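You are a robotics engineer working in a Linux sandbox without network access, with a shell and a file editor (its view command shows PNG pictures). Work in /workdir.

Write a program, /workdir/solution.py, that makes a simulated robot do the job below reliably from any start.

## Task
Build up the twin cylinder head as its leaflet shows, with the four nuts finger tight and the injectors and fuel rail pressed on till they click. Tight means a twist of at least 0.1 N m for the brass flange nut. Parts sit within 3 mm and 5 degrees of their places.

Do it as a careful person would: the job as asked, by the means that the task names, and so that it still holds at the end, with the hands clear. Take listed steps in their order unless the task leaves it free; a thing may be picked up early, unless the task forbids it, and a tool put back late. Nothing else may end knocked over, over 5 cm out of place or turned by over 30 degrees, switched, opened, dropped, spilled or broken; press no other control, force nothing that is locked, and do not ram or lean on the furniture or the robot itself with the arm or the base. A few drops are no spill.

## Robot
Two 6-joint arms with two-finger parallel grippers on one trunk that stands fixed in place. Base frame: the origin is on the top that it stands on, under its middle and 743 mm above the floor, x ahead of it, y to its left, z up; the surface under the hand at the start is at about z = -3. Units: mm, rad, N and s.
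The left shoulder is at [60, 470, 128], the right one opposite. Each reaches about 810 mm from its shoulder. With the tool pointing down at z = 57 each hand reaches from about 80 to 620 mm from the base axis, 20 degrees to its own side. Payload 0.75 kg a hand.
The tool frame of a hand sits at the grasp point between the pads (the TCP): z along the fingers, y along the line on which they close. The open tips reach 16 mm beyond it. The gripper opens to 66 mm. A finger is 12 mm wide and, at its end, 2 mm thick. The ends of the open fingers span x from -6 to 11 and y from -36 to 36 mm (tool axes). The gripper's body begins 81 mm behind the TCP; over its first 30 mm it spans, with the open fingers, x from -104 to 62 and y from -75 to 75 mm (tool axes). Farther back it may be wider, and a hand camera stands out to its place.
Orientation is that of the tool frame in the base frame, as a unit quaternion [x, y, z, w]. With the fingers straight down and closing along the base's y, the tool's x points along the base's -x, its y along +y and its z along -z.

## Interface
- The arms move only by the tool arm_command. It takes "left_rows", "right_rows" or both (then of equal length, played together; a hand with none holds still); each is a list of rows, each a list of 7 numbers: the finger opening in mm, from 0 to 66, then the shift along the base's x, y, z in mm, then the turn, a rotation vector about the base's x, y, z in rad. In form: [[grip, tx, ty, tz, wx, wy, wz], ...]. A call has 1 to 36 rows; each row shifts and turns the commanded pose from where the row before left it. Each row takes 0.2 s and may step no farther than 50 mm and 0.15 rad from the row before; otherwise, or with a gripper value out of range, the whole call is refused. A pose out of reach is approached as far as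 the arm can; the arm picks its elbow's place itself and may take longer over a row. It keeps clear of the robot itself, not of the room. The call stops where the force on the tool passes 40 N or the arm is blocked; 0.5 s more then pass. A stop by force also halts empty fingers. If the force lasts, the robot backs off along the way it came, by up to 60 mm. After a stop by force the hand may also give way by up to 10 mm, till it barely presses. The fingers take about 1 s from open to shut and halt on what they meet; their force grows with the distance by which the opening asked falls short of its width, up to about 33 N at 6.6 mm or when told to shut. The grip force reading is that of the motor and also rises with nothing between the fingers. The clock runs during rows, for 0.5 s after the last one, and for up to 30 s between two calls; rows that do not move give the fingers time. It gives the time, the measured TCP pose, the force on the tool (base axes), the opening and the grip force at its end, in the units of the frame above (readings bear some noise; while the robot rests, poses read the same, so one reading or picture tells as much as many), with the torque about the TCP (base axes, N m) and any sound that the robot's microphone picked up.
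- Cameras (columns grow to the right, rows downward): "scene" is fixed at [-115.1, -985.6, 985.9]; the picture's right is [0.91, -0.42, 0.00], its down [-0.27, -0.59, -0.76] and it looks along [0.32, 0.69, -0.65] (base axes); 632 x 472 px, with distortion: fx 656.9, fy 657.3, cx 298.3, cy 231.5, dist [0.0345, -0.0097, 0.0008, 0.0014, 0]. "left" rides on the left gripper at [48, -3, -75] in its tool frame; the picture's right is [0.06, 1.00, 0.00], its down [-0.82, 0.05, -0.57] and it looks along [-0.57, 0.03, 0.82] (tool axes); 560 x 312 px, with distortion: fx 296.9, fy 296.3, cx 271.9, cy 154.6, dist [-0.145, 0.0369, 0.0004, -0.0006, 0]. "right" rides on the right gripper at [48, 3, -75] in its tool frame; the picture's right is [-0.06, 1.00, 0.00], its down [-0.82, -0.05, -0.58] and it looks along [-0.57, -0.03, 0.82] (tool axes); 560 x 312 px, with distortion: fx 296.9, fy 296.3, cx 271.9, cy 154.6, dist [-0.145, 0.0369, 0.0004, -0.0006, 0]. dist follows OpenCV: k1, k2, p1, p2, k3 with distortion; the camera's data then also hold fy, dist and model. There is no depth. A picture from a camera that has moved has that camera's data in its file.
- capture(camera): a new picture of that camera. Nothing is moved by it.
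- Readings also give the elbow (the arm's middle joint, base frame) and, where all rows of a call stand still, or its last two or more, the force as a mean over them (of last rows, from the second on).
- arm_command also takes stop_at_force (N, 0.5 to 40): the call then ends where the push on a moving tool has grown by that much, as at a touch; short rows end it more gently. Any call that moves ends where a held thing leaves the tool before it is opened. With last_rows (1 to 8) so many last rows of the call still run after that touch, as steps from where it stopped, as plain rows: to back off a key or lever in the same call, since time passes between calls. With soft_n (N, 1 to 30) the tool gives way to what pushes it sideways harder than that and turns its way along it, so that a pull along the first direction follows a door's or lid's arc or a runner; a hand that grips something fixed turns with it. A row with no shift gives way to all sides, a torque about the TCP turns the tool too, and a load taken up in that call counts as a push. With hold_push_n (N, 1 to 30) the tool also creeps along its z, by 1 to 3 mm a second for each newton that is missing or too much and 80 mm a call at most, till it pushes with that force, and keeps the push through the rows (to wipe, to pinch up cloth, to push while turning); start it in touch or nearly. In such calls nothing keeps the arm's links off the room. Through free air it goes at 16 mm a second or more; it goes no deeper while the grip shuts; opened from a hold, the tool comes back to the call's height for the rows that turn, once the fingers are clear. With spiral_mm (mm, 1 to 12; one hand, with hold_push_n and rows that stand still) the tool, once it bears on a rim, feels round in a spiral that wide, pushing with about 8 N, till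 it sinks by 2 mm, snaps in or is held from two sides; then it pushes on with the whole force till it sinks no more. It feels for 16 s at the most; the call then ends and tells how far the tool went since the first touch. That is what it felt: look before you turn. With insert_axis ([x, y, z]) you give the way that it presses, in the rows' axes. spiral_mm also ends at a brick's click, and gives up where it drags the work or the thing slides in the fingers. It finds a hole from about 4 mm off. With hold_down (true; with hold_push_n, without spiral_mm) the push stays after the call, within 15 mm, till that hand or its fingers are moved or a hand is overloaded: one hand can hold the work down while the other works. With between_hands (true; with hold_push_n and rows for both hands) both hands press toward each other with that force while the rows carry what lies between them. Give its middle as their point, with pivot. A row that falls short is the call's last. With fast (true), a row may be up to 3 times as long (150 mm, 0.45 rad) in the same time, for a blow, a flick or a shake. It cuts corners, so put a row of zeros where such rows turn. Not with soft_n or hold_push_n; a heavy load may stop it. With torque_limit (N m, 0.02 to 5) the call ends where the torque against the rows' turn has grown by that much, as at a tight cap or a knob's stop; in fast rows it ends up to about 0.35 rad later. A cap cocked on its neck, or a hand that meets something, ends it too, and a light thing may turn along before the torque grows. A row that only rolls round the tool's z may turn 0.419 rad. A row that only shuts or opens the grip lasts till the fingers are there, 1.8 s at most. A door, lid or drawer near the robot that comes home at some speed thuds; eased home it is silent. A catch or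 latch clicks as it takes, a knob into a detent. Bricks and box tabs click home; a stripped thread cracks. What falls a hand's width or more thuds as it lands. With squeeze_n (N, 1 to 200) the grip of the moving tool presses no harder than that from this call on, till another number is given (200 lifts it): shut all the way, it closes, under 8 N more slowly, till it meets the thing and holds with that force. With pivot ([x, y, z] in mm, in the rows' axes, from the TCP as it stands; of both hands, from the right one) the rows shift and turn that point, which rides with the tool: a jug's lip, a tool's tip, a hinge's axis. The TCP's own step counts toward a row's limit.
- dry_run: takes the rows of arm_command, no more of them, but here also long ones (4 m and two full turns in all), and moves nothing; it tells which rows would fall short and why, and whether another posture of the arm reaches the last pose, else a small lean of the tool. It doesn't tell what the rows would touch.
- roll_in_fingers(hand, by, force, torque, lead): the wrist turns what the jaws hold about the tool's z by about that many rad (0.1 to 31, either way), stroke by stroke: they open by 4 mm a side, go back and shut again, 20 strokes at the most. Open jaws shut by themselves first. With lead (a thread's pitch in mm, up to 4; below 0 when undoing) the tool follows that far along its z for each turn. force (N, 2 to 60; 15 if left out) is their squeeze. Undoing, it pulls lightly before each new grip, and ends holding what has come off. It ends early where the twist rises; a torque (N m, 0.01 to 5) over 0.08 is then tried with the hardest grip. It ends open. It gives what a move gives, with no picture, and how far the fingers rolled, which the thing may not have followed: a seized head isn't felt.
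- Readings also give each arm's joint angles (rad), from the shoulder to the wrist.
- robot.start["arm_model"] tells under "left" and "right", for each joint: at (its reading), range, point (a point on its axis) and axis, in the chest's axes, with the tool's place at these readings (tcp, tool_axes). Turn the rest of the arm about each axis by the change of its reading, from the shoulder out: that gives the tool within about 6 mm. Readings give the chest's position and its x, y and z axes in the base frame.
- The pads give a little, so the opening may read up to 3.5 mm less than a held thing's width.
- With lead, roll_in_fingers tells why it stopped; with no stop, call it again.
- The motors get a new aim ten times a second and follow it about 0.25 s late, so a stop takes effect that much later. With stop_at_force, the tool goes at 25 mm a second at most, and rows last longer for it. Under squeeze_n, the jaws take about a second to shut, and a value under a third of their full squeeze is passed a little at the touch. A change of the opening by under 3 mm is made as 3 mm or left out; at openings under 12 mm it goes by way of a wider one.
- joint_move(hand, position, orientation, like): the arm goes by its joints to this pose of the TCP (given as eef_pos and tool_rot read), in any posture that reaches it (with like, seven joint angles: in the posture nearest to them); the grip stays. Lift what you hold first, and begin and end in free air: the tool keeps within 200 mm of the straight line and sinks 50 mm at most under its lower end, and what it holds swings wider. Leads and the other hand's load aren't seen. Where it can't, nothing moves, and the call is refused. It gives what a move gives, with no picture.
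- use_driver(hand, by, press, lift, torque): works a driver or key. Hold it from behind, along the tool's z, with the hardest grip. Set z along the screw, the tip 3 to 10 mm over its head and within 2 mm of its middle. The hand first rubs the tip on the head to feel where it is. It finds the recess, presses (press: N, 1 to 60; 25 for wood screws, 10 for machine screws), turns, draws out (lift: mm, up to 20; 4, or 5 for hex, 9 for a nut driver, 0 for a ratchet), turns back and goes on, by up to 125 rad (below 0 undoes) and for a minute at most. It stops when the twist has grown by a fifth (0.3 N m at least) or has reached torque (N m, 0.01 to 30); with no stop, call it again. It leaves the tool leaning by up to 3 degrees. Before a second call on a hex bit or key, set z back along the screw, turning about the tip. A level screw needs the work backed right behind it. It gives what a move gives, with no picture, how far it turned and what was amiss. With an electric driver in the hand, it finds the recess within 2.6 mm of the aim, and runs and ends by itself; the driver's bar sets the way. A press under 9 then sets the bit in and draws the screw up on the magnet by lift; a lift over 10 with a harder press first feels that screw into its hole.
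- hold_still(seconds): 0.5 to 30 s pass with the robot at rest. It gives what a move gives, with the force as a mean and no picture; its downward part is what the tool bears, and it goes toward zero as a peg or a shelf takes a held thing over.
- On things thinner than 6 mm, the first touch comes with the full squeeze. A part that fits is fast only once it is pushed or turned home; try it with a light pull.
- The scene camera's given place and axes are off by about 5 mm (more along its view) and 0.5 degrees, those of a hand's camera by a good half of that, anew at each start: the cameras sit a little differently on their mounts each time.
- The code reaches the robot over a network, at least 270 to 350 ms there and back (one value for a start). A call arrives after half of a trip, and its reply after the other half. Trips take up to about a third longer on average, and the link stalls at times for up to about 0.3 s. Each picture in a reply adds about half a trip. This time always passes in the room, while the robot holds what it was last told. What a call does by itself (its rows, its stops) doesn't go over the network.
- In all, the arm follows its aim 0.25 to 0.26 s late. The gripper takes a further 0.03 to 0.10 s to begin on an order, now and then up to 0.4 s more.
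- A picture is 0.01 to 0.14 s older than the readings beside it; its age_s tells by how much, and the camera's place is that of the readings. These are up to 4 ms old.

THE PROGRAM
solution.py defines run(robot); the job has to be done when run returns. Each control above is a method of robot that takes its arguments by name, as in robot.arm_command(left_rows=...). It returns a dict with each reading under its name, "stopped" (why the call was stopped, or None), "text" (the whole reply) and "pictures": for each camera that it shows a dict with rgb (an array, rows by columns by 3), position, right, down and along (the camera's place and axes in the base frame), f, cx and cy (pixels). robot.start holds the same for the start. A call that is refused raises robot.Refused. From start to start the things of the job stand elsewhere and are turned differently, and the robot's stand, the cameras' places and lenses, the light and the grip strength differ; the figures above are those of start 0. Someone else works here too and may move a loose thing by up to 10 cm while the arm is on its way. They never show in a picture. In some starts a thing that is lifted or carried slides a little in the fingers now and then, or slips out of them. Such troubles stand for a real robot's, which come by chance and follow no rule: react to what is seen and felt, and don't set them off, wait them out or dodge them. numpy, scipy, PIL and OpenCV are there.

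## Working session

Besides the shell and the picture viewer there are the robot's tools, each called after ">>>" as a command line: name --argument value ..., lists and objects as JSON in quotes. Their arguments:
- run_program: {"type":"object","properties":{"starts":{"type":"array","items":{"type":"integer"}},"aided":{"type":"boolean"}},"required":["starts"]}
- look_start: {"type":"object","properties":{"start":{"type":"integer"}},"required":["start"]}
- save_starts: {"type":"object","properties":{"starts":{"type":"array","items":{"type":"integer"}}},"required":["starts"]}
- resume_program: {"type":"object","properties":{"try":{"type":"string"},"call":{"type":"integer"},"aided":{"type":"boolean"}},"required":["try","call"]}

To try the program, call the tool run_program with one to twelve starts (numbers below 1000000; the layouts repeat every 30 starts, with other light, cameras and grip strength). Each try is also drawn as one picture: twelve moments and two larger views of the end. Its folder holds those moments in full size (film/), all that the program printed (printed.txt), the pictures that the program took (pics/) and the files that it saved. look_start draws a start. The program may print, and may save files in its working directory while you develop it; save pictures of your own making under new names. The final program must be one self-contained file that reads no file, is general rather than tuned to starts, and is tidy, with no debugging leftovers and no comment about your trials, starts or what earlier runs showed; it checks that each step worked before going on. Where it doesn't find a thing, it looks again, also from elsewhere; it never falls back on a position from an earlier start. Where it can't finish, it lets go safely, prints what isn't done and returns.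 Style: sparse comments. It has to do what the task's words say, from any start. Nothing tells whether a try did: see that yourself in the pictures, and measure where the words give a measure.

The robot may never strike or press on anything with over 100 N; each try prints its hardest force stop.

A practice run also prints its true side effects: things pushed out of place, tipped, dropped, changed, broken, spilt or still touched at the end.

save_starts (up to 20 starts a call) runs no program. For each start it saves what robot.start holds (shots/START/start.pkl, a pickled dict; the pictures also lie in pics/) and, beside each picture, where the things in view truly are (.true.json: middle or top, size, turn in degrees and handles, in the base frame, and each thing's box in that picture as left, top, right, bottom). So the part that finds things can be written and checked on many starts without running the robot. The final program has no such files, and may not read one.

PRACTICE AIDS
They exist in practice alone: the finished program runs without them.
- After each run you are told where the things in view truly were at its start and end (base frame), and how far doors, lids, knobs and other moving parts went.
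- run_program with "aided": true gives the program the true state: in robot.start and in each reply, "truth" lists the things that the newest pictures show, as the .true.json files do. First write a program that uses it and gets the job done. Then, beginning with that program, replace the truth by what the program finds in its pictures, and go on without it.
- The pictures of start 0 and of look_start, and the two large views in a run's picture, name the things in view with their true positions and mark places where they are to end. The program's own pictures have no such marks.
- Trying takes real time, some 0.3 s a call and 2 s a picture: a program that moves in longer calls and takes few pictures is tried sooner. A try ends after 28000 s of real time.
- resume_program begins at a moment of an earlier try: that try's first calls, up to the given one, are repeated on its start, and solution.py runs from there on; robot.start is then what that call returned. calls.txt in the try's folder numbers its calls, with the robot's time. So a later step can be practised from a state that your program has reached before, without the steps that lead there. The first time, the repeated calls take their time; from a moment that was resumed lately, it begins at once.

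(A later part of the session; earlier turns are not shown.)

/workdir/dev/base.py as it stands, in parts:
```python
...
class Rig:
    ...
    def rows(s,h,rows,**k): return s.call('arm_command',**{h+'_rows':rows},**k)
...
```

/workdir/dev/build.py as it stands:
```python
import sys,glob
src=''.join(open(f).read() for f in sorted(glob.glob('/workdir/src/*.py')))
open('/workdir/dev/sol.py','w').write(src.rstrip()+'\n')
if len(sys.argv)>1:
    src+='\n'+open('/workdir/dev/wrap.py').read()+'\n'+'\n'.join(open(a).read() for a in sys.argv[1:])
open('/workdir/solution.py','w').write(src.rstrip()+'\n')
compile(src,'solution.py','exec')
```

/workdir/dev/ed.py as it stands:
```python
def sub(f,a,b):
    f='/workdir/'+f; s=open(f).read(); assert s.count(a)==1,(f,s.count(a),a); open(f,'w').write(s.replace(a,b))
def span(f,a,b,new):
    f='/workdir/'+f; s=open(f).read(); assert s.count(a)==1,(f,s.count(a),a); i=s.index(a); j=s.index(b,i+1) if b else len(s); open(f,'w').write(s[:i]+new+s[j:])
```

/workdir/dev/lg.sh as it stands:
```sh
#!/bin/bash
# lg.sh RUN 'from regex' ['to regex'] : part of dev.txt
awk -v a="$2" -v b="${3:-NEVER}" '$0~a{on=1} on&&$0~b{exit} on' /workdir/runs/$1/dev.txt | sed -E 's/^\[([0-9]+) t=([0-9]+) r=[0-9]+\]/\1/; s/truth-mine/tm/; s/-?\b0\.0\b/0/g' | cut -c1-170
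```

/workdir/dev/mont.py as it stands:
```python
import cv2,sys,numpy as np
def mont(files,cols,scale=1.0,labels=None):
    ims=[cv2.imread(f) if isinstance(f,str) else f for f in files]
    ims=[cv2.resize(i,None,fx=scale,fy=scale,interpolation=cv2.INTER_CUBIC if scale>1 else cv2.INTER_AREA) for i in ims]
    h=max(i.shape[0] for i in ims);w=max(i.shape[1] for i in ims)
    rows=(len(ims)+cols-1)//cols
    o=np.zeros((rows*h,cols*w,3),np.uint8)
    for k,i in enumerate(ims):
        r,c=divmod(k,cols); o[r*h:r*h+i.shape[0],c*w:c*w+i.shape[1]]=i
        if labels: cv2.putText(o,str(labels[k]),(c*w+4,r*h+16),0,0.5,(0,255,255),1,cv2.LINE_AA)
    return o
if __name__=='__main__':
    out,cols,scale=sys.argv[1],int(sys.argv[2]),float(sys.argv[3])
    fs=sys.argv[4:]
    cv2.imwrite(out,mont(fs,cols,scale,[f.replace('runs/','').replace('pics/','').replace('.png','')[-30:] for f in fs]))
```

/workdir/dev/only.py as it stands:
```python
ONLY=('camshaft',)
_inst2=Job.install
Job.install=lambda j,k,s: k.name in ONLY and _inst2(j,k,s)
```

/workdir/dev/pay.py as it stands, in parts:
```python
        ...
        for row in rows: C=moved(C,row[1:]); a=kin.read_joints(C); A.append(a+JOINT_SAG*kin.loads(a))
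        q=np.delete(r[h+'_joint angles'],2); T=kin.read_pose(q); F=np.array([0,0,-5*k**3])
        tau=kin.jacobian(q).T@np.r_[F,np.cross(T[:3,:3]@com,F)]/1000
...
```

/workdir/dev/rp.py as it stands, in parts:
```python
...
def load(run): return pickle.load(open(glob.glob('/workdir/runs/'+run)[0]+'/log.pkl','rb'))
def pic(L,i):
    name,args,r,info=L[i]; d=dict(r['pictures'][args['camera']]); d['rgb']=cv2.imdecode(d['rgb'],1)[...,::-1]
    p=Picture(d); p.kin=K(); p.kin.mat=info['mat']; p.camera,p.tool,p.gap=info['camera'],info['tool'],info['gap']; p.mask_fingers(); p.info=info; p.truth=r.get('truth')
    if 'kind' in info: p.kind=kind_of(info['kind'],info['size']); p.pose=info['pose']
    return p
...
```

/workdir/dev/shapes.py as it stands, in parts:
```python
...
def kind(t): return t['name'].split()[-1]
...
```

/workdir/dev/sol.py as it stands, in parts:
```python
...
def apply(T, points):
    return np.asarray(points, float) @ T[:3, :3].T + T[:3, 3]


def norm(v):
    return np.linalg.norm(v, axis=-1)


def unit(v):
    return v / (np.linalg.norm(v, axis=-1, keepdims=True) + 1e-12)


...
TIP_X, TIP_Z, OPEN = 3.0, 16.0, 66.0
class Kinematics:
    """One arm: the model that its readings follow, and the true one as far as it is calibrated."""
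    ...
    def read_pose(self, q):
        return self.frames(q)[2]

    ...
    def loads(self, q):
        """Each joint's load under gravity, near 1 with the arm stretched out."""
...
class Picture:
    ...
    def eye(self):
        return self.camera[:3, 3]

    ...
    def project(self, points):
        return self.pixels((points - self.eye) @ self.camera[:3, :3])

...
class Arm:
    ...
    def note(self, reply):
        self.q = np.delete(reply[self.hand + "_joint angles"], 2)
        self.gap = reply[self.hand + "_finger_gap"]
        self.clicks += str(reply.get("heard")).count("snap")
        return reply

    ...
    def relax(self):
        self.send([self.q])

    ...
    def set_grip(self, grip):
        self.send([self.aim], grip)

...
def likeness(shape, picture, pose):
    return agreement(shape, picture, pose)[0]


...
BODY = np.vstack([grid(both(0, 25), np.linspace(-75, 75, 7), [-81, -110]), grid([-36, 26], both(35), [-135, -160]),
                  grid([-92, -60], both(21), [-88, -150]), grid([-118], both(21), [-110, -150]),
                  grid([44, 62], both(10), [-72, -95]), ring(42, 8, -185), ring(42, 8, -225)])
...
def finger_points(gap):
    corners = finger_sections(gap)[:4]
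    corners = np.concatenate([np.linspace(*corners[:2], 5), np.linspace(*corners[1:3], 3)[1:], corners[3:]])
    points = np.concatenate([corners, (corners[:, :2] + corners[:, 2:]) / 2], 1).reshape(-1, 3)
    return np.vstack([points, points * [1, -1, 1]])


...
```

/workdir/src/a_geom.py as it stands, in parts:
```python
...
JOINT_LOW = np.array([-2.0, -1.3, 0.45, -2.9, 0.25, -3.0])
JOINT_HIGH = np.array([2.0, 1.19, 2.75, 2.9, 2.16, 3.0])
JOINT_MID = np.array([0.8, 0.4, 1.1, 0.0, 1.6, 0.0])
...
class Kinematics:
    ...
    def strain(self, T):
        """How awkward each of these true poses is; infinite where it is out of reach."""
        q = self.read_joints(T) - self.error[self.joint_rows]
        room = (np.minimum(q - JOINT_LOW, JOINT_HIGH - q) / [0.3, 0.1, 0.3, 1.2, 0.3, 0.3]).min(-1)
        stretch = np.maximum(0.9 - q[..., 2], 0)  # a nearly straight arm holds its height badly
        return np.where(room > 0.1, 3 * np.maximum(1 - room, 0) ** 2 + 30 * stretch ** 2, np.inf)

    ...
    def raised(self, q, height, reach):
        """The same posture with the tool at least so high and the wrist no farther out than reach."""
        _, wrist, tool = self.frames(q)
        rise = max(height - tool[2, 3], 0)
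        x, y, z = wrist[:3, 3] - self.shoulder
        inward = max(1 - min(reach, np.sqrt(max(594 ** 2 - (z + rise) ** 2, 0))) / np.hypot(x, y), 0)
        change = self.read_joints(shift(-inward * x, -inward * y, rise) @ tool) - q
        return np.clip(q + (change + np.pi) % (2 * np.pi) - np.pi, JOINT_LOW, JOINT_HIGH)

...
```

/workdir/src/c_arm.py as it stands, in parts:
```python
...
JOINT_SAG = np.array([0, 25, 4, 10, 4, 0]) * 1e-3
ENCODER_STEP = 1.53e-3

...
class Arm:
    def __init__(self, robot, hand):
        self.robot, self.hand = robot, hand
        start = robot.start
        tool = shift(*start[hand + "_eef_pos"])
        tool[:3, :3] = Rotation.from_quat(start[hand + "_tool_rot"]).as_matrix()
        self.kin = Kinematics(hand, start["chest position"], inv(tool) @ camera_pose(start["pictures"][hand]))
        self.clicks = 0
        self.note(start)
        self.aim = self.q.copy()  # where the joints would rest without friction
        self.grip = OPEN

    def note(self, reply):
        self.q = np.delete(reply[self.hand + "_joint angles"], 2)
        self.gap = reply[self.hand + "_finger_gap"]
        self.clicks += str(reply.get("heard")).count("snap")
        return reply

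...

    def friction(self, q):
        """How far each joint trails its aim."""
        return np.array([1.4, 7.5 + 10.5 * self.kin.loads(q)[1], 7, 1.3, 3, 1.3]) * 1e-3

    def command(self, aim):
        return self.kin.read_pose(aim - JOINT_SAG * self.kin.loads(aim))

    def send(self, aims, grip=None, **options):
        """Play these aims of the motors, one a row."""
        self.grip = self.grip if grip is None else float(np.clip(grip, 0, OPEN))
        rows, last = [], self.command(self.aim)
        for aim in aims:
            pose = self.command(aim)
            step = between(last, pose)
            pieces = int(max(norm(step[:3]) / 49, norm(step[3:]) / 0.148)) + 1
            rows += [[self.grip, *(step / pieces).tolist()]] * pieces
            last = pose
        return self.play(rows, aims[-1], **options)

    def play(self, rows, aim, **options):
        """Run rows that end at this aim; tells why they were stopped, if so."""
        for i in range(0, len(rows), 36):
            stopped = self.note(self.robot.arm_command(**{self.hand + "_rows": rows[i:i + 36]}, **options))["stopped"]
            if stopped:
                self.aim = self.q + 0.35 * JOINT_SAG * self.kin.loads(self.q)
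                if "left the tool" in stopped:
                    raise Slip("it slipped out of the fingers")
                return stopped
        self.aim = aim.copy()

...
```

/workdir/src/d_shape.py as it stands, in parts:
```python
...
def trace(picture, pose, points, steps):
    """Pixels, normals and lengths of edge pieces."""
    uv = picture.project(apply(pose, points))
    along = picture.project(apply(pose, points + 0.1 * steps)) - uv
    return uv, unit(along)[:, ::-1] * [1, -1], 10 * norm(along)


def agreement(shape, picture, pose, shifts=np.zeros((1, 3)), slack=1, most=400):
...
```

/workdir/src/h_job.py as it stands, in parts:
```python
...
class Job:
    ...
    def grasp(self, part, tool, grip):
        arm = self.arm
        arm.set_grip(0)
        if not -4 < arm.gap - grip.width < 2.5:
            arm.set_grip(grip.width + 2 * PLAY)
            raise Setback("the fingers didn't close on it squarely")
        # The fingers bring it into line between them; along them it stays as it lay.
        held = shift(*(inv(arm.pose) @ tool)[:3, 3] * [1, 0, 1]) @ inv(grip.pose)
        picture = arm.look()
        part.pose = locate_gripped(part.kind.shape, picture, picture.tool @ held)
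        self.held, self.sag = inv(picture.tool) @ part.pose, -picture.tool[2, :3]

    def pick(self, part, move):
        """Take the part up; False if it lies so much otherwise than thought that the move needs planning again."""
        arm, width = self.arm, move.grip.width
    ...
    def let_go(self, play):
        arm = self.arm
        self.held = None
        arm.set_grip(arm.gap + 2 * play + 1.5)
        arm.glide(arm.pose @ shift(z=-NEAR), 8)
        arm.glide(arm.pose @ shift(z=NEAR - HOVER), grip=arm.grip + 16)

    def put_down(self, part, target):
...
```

```bash
cd /workdir && cat > /tmp/a.py <<'E'
import sys; sys.path.insert(0,'/workdir/dev')
from ed import *
sub('src/d_shape.py','''    uv = picture.project(apply(pose, points))
    along = picture.project(apply(pose, points + 0.1 * steps)) - uv
    return uv, unit(along)[:, ::-1] * [1, -1], 10 * norm(along)
''','''    uv = picture.project(apply(pose, points))
    along = picture.project(apply(pose, points + 0.1 * steps)) - uv
    longest = 1.2 * picture.focal[0] * norm(steps) / norm(apply(pose, points) - picture.eye)
    return uv, unit(along)[:, ::-1] * [1, -1], np.minimum(10 * norm(along), longest)
''')
sub('src/c_arm.py','''ENCODER_STEP = 1.53e-3''','''PAYLOAD_SAG = np.array([0, 3.4, 1.7, 0, 1.5, 0]) * 1e-3  # per N
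ENCODER_STEP = 1.53e-3''')
sub('src/c_arm.py','''        self.grip = OPEN

''','''        self.grip, self.payload = OPEN, 0.0

''')
span('src/c_arm.py','''    def friction(self, q):''','''    def send(''','''    def friction(self, q):
        """How far each joint trails its aim."""
        return np.array([1.4, 7.5 + (10.5 + 1.25 * self.payload) * self.kin.loads(q)[1], 7, 1.3, 3, 1.3]) * 1e-3

    def sag(self, q):
        return (JOINT_SAG + self.payload * PAYLOAD_SAG) * self.kin.loads(q)

    def bear(self, payload):
        self.aim += (payload - self.payload) * PAYLOAD_SAG * self.kin.loads(self.aim)
        self.payload = payload

    def command(self, aim):
        return self.kin.read_pose(aim - self.sag(aim))

''')
span('src/c_arm.py','''            stopped = self.note(self.robot.arm_command''','''                if "left the tool"''','''            reply = self.note(self.robot.arm_command(**{self.hand + "_rows": rows[i:i + 36]}, **options))
            stopped = reply["stopped"] or next((key for key in reply if "out of reach" in key), None)
            if stopped:
                self.aim = self.q + 0.35 * self.sag(self.q)
''')
E
python3 /tmp/a.py; python3 dev/build.py dev/full.py dev/only.py; cat > /tmp/a.py <<'E'
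import sys; sys.path.insert(0,'/workdir/dev')
from rp import *
for run in ('025_start43','025_start52','025_start59','021_start12','021_start17'):
    L=load(run); print(run,end=' ')
    for i,e in enumerate(L):
        if e and e[3].get('kind')=='Camshaft':
            p=pic(L,i); print(i,e[3]['tag'][:2],f'{likeness(p.kind.shape,p,p.pose):.2f}',end=' | ')
    print()
E
python3 /tmp/a.py; grep -h "out of reach" runs/0*/dev.txt | cut -c1-200 | sed -E 's/^\[[^]]*\]//' | sed -E 's/[0-9.]+/N/g' | sort | uniq -c | sort -rn | head
```

```text
025_start43 85 sp 0.50 | 87 sp 0.53 | 92 gr 0.41 | 96 fe 0.39 | 103 sp 0.43 | 105 sp 0.48 | 110 gr 0.48 | 114 fe 0.57 | 120 fe 0.63 | 124 mi 0.44 | 
025_start52 85 sp 0.57 | 87 sp 0.51 | 89 sp 0.50 | 95 gr 0.48 | 100 fe 0.11 | 
025_start59 84 sp 0.53 | 87 sp 0.52 | 89 sp 0.36 | 98 gr 0.30 | 103 fe 0.55 | 111 sp 0.59 | 113 sp 0.51 | 119 gr 0.53 | 124 fe 0.49 | 130 fe 0.43 | 134 mi 0.51 | 
021_start12 191 sp 0.54 | 193 sp 0.55 | 198 fe 0.58 | 201 fe 0.57 | 209 fe 0.61 | 211 fe 0.55 | 213 fe 0.55 | 217 mi 0.47 | 
021_start17 268 sp 0.50 | 270 sp 0.52 | 274 fe 0.53 | 277 fe 0.49 | 281 fe 0.53 | 283 fe 0.52 | 285 fe 0.54 | 287 fe 0.51 | 289 fe 0.51 | 291 fe 0.51 | 295 mi 0.46 | 
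     15    ! arm_command {'right hand out of reach, approached as far as the arm can': "row N (row N: the arm would meet the robot's body; short by N mm and N rad)"}
      4    ! {'right hand out of reach, approached as far as the arm can': "row N (row N: the arm would meet the robot's body; short by N mm and N rad)"}
      1    ! {'left hand out of reach, approached as far as the arm can': 'row N (row N: the arm is stretched; short by N mm and N rad)'}
```

```bash
cd /workdir && cat > /tmp/a.py <<'E'
import sys,subprocess; sys.path.insert(0,'/workdir/dev')
from rp import *
runs=subprocess.getoutput("grep -l 'meet the robot' /workdir/runs/*/dev.txt").split()
for f in runs:
    run=f.split('/')[-2]
    try: L=load(run)
    except Exception: continue
    for i,e in enumerate(L):
        if not e: continue
        k=[k for k in e[2] if 'out of reach' in k]
        if k:
            h=k[0].split()[0]; r=e[2]; kin=Kinematics(h,[0,0,128],np.eye(4)); q=np.delete(r[h+'_joint angles'],2); T=kin.read_pose(q)
            B=apply(T,np.vstack([BODY,finger_points(r[h+'_finger_gap'])])); j=norm(B[:,:2]).argmin()
            print(run,i,h,'rows',len(e[1][h+'_rows']),f"dt {r['t']-L[i-1][2]['t']:.1f}",r[k[0]].replace("the arm would meet the robot's body; ",'')[:60],T[:3,3].round(),T[:3,2].round(2),'nearest',B[j].round(),f'{norm(B[j,:2]):.0f}')
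E
python3 /tmp/a.py
```

```text
018_start17 148 right rows 1 dt 1.1 row 1 (row 1: short by 6.0 mm and 0.017 rad) [220. -38.  97.] [ 0.87 -0.5  -0.03] nearest [  4.  38. 105.] 39
018_start17 149 right rows 1 dt 1.1 row 1 (row 1: short by 5.0 mm and 0.0 rad) [220. -38.  97.] [ 0.87 -0.5  -0.03] nearest [  4.  38. 105.] 39
018_start17 153 right rows 5 dt 1.2 row 2 (row 2: short by 8.0 mm and 0.0 rad) [217. -34. 105.] [ 0.86 -0.51 -0.03] nearest [ 36.  23. 112.] 43
018_start19 4 right rows 12 dt 2.9 row 10 (row 10: short by 3.0 mm and 0.035 rad) [ 152. -346.   61.] [ 0.39 -0.41 -0.83] nearest [  45. -198.  119.] 203
018_start19 5 right rows 1 dt 1.1 row 1 (row 1: short by 7.0 mm and 0.052 rad) [ 152. -346.   59.] [ 0.39 -0.41 -0.82] nearest [  43. -198.  115.] 203
018_start19 6 right rows 1 dt 1.1 row 1 (row 1: short by 6.0 mm and 0.052 rad) [ 152. -346.   59.] [ 0.39 -0.42 -0.82] nearest [  43. -198.  114.] 203
018_start19 7 right rows 1 dt 1.0 row 1 (row 1: short by 6.0 mm and 0.035 rad) [ 152. -346.   59.] [ 0.39 -0.42 -0.82] nearest [  43. -198.  114.] 203
018_start19 8 right rows 1 dt 1.0 row 1 (row 1: short by 6.0 mm and 0.035 rad) [ 152. -346.   59.] [ 0.39 -0.42 -0.82] nearest [  43. -198.  114.] 203
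018_start19 9 right rows 1 dt 1.0 row 1 (row 1: short by 5.0 mm and 0.035 rad) [ 152. -346.   59.] [ 0.39 -0.42 -0.82] nearest [  43. -198.  114.] 203Traceback (most recent call last):
  File "/tmp/a.py", line 14, in <module>
    print(run,i,h,'rows',len(e[1][h+'_rows']),f"dt {r['t']-L[i-1][2]['t']:.1f}",r[k[0]].replace("the arm would meet the robot's body; ",'')[:60],T[:3,3].round(),T[:3,2].round(2),'nearest',B[j].round(),f'{norm(B[j,:2]):.0f}')
                                                           ~~~~~~~~~^^^^^
KeyError: 't'
```

```bash
cd /workdir && sed -i "s/L\[i-1\]\[2\]\['t'\]/L[i-1][2].get('t',0)/; s/,'nearest'/,q.round(2),'wrist',(T[:3,3]-200*T[:3,2]).round(),'nearest'/" /tmp/a.py && python3 /tmp/a.py | awk '!s[$1 int($2/4)]++' | cut -c1-260
```

```text
018_start17 148 right rows 1 dt 1.1 row 1 (row 1: short by 6.0 mm and 0.017 rad) [220. -38.  97.] [ 0.87 -0.5  -0.03] [ 1.6   0.93  1.19 -1.24  2.02 -2.55] wrist [ 47.  62. 103.] nearest [  4.  38. 105.] 39
018_start17 153 right rows 5 dt 1.2 row 2 (row 2: short by 8.0 mm and 0.0 rad) [217. -34. 105.] [ 0.86 -0.51 -0.03] [ 1.6   0.93  1.16 -1.24  2.04 -2.58] wrist [ 44.  67. 111.] nearest [ 36.  23. 112.] 43
018_start19 4 right rows 12 dt 2.9 row 10 (row 10: short by 3.0 mm and 0.035 rad) [ 152. -346.   61.] [ 0.39 -0.41 -0.83] [ 1.5  -0.23  2.56 -0.45  1.27 -0.57] wrist [  75. -264.  226.] nearest [  45. -198.  119.] 203
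018_start19 8 right rows 1 dt 1.0 row 1 (row 1: short by 6.0 mm and 0.035 rad) [ 152. -346.   59.] [ 0.39 -0.42 -0.82] [ 1.51 -0.22  2.57 -0.46  1.26 -0.56] wrist [  73. -263.  223.] nearest [  43. -198.  114.] 203
018_start19 12 right rows 2 dt 1.0 row 1 (row 1: short by 24.0 mm and 0.017 rad) [ 153. -347.   59.] [ 0.4  -0.42 -0.82] [ 1.51 -0.22  2.57 -0.46  1.26 -0.56] wrist [  73. -264.  222.] nearest [  43. -199.  114.] 203
018_start19 16 right rows 2 dt 1.1 row 1 (row 1: short by 24.0 mm and 0.017 rad) [ 153. -347.   59.] [ 0.4  -0.42 -0.82] [ 1.51 -0.22  2.57 -0.46  1.26 -0.56] wrist [  73. -264.  222.] nearest [  43. -199.  114.] 203
020_start2 779 right rows 5 dt 1.5 row 2 (row 2: short by 11.0 mm and 0.0 rad) [228.  32.  64.] [ 0.92 -0.31 -0.25] [ 1.6   1.03  0.94 -1.2   1.78  2.05] wrist [ 44.  94. 113.] nearest [  8.  62. 119.] 62
020_start2 945 right rows 6 dt 1.8 row 5 (row 5: short by 3.0 mm and 0.0 rad) [243.  61.  96.] [ 1.   -0.   -0.04] [ 1.6   0.93  1.19 -1.52  1.58  0.55] wrist [ 43.  62. 105.] nearest [ 18.  20. 106.] 27
021_start17 960 right rows 6 dt 1.7 row 4 (row 4: short by 3.0 mm and 0.0 rad) [224. -34.  96.] [ 0.86 -0.5  -0.02] [ 1.59  0.95  1.16 -1.25  2.02  0.58] wrist [ 51.  67. 100.] nearest [  8.  43. 102.] 44
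021_start17 990 right rows 5 dt 1710.6 row 4 (row 4: short by 3.0 mm and 0.0 rad) [223. -36.  96.] [ 0.86 -0.51 -0.02] [ 1.59  0.95  1.16 -1.25  2.02  0.59] wrist [ 51.  66. 100.] nearest [  8.  43. 102.] 44
```

```bash
cd /workdir && cat > /tmp/a.py <<'E'
import sys; sys.path.insert(0,'/workdir/dev')
from ed import *
sub('src/a_geom.py','JOINT_HIGH = np.array([2.0,','JOINT_HIGH = np.array([1.56,')
sub('src/a_geom.py','/ [0.3, 0.1, 0.3, 1.2, 0.3, 0.3]','/ [0.1, 0.1, 0.3, 1.2, 0.3, 0.3]')
sub('src/a_geom.py','594 ** 2','590 ** 2')
sub('src/h_job.py','''-picture.tool[2, :3]

''','''-picture.tool[2, :3]
        arm.bear(part.kind.weight)

''')
sub('src/h_job.py','''        self.held = None
        arm.set_grip(arm.gap + 2 * play + 1.5)''','''        self.held = None
        if arm.payload:
            arm.bear(0)
            arm.relax()
        arm.set_grip(arm.gap + 2 * play + 1.5)''')
E
python3 /tmp/a.py; for s in 43 59; do dev/lg.sh 025_start$s install; done; for s in 12 17; do dev/lg.sh 021_start$s 'install camshaft' 'install cap'; done
```

```text
82 == install camshaft [0 0 28.7]
82 plan left cost 34 grip 40 from [476.1 131.0 12.3] stage [336.1 150.0 11.4]
85  spot 0.35 [-0.4 0.4 -0.9] z -1.0 tm [-1.7 -6.4 1.6] tilt 9 yaw 91.0
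87  spot 0.18 [-0.3 0.1 0.2] z -0.4 tm [-1.4 -6.5 1.4] tilt 9 yaw 91.0
92  grasp 0.02 gap -0.5 [0.7 -0.1 -0.9][0.3 0.1 0.1] at [156.6 320.0 -59.7] tm [-1.1 -6.6 1.6] tilt 12 yaw 90.0
96  feel 0.02 gap -0.5 [0.7 -0.1 -0.9][0.3 0.1 0.1] at [9.9 326.0 -24.0] tm [-9.9 0.8 2.1] tilt 8 yaw 0
101 plan left cost 12 grip 21 from [325.0 150.0 12.3] SEAT
103  spot 0.43 [-0.3 4.2 -1.0] z -1.1 tm [-8.7 0.8 1.7] tilt 14 yaw -1.0
105  spot 0.48 [-0.5 -0.2 -0.3] z -0.9 tm [-8.3 1.0 2.0] tilt 14 yaw -1.0
110  grasp 0.47 gap -0.6 [1.0 0 0.4][0.1 0.1 -0.1] at [6.8 330.8 -60.6] tm [-8.1 1.2 2.3] tilt 14 yaw -1.0
114  feel 0.55 gap -0.6 [0.5 -0.1 0.6][0.1 3.1 -0.1] at [0.5 0.2 67.4] tm [-1.5 8.9 1.0] tilt 8 yaw -91.0
120  feel 0.63 gap -0.6 [0.5 -0.1 0.6][0.1 3.1 -0.1] at [0.3 1.4 29.8] tm [-2.0 8.8 0.4] tilt 6 yaw -90.0
120  sink True [-0.5 0.6 30.3] 
124  misfit 0.45 [-0.1 0.6 -1.2] [-0.3 2.1 -0.2] tm [-0.6 9.5 0.6] tilt 8 yaw -90.0
124 DONE camshaft
125 end cpu 24.36
82 == install camshaft [0 0 28.7]
82 plan right cost 21 grip 9 from [281.6 56.6 15.4] SEAT
84  spot 0.28 [0.7 -0.1 -0.1] z 0.1 tm [4.7 -3.5 -0.3] tilt 9 yaw -172.0
84 plan left cost 22 grip 42 from [282.3 56.5 15.3] stage [130.5 34.5 14.7]
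87  spot 0.47 [-1.0 0.6 -0.2] z -0.1 tm [5.7 -4.1 -0.2] tilt 9 yaw -172.0
89  spot 0.19 [-0.3 0 -0.3] z -0.8 tm [6.0 -4.1 0.1] tilt 9 yaw -172.0
98  grasp 0.02 gap -0.3 [-0.8 -0.1 -2.1][-0.1 -0.1 0] at [-93.6 183.8 -59.8] tm [5.9 -4.5 0.4] tilt 9 yaw -172.0
103  feel 0.18 gap -0.3 [0.7 0 -3.7][-0.1 -5.4 0] at [-247.6 177.9 -27.5] tm [-6.4 -10.2 -2.2] tilt 5 yaw 59.0
108 plan right cost 2 grip 24 from [125.0 25.0 15.5] SEAT
111  spot 0.59 [2.6 -1.2 -0.7] z -0.4 tm [-6.6 -9.8 0.2] tilt 9 yaw 60.0
113  spot 0.40 [0.1 0 0.1] z 0 tm [-6.7 -9.8 0] tilt 9 yaw 60.0
119  grasp 0.24 gap -0.3 [0.5 -0.2 0.5][-0.1 0 -0.1] at [-244.6 173.7 -59.6] tm [-6.7 -9.7 0.2] tilt 9 yaw 60.0
124  feel 0.24 gap -0.3 [0.5 -0.2 0.5][-0.1 0 -0.1] at [-1.6 1.3 74.9] tm [-2.6 1.8 -0.3] tilt 2 yaw -85.0
130  feel 0.22 gap -0.3 [0.5 -0.2 0.5][-0.1 0 -0.1] at [-0.3 -1.7 27.8] tm [-3.1 2.4 -0.3] tilt 0 yaw -85.0
130  sink True [-0.6 -1.1 27.4] 
134  misfit 0.51 [-0.5 -0.3 0.4] [0.6 1.2 0.4] tm [-2.8 1.2 -2.5] tilt 0 yaw -85.0
134 DONE camshaft
135 end cpu 23.76
189 == install camshaft 0
189 plan left cost 2 grip 8 from [527.0 342.3 18.1] SEAT
191  spot 0.42 [0.4 0.7 -0.2] z 0.7 tm [6.5 -1.0 0.1] tilt 9 yaw -87.0
193  spot 0.34 [0 0.3 0.1] z 1.1 tm [6.5 -1.3 0] tilt 9 yaw -87.0
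198  feel 0.15 alt 0.34 gap 0.3 [0.2 0 0.5][-0.3 0.3 0.1] at [176.5 323.4 -58.2] tm [6.7 -1.4 -0.2] tilt 8 yaw -87.0
201  feel 0.16 alt 0.14 gap 0.3 [0.3 0.1 0.6][-0.5 0 0] at [1.0 1.4 74.9] tm [-0.4 1.5 -0.4] tilt 2 yaw -92.0
209  feel 0.14 alt 0.14 gap 0.3 [0.3 0.1 0.6][-0.5 -0.2 -0.1] at [-1.5 0.1 38.3] tm [0.1 1.8 0.1] tilt 1 yaw -92.0
211  feel 0.13 alt 0.14 gap 0.3 [0.3 0.1 0.6][-0.5 -0.3 -0.1] at [-1.7 0.4 33.5] tm [-0.7 2.5 -1.0] tilt 1 yaw -92.0
213  feel 0.11 alt 0.10 gap 0.7 [0.4 0 0.5][-0.4 -0.6 -0.2] at [-0.3 1.3 29.4] tm [-0.1 1.6 -0.7] tilt 1 yaw -92.0
217  misfit 0.44 [0 0.5 -1.0] [-0.3 -0.1 -0.2] tm [-0.4 2.4 -0.1] tilt 1 yaw -92.0
217 DONE camshaft 0
266 == install camshaft 0
266 plan left cost 4 grip 9 from [346.7 166.1 35.8] SEAT
268  spot 0.51 [0.4 -0.3 0.7] z 8.8 tm [12.9 4.2 -1.5] tilt 0 yaw 177.0
270  spot 0.52 [0 0.2 0.4] z 9.1 tm [12.9 4.0 -1.9] tilt 0 yaw 177.0
274  feel 0.42 alt 0.52 gap 0.4 [0.1 0.1 -0.3][0.1 0 -0.1] at [23.1 243.3 -39.3] tm [13.3 3.9 -2.1] tilt 0 yaw 177.0
277  feel 0.45 alt 0.52 gap 0.4 [0.2 0.2 -0.1][0.3 0.1 -0.1] at [-0.4 -2.0 64.5] tm [7.6 11.2 -0.3] tilt 3 yaw -93.0
281  feel 0.52 alt 0.52 gap 0.4 [-0.1 0.1 0.5][0.1 -0.4 -0.1] at [0.7 0 40.3] tm [7.4 10.3 -0.5] tilt 1 yaw -94.0
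283  feel 0.50 alt 0.52 gap 0.4 [-0.1 0.1 0.6][0.1 -0.4 0] at [0.1 0.8 35.3] tm [7.9 10.6 0] tilt 1 yaw -94.0
285  feel 0.52 alt 0.52 gap 0.4 [-0.1 0.1 0.6][0 -0.3 -0.1] at [0 0.7 33.2] tm [7.0 10.6 0.1] tilt 1 yaw -94.0
287  feel 0.50 alt 0.54 gap 0.4 [-0.1 0.2 0.6][0 -0.3 -0.1] at [0.1 1.0 31.4] tm [6.9 10.4 -0.4] tilt 1 yaw -94.0
289  feel 0.50 alt 0.51 gap 0.4 [-0.1 0.1 0.6][-0.1 -0.3 -0.1] at [0.1 1.0 31.4] tm [6.9 10.4 -0.3] tilt 1 yaw -94.0
291  feel 0.50 alt 0.51 gap 0.4 [-0.1 0.1 0.6][-0.1 -0.3 0] at [0.2 0.3 30.9] tm [7.8 10.1 -0.8] tilt 1 yaw -94.0
295  misfit 0.44 [0 -0.1 -1.0] [-0.3 0 0.2] tm [8.0 10.5 -0.8] tilt 15 yaw -93.0
295 DONE camshaft 0
```

```bash
cd /workdir && python3 dev/build.py dev/full.py dev/only.py; python3 dev/rp.py 2 640 021_start17 295 025_start43 124 103 025_start59 134
```

```text
(no output)
```

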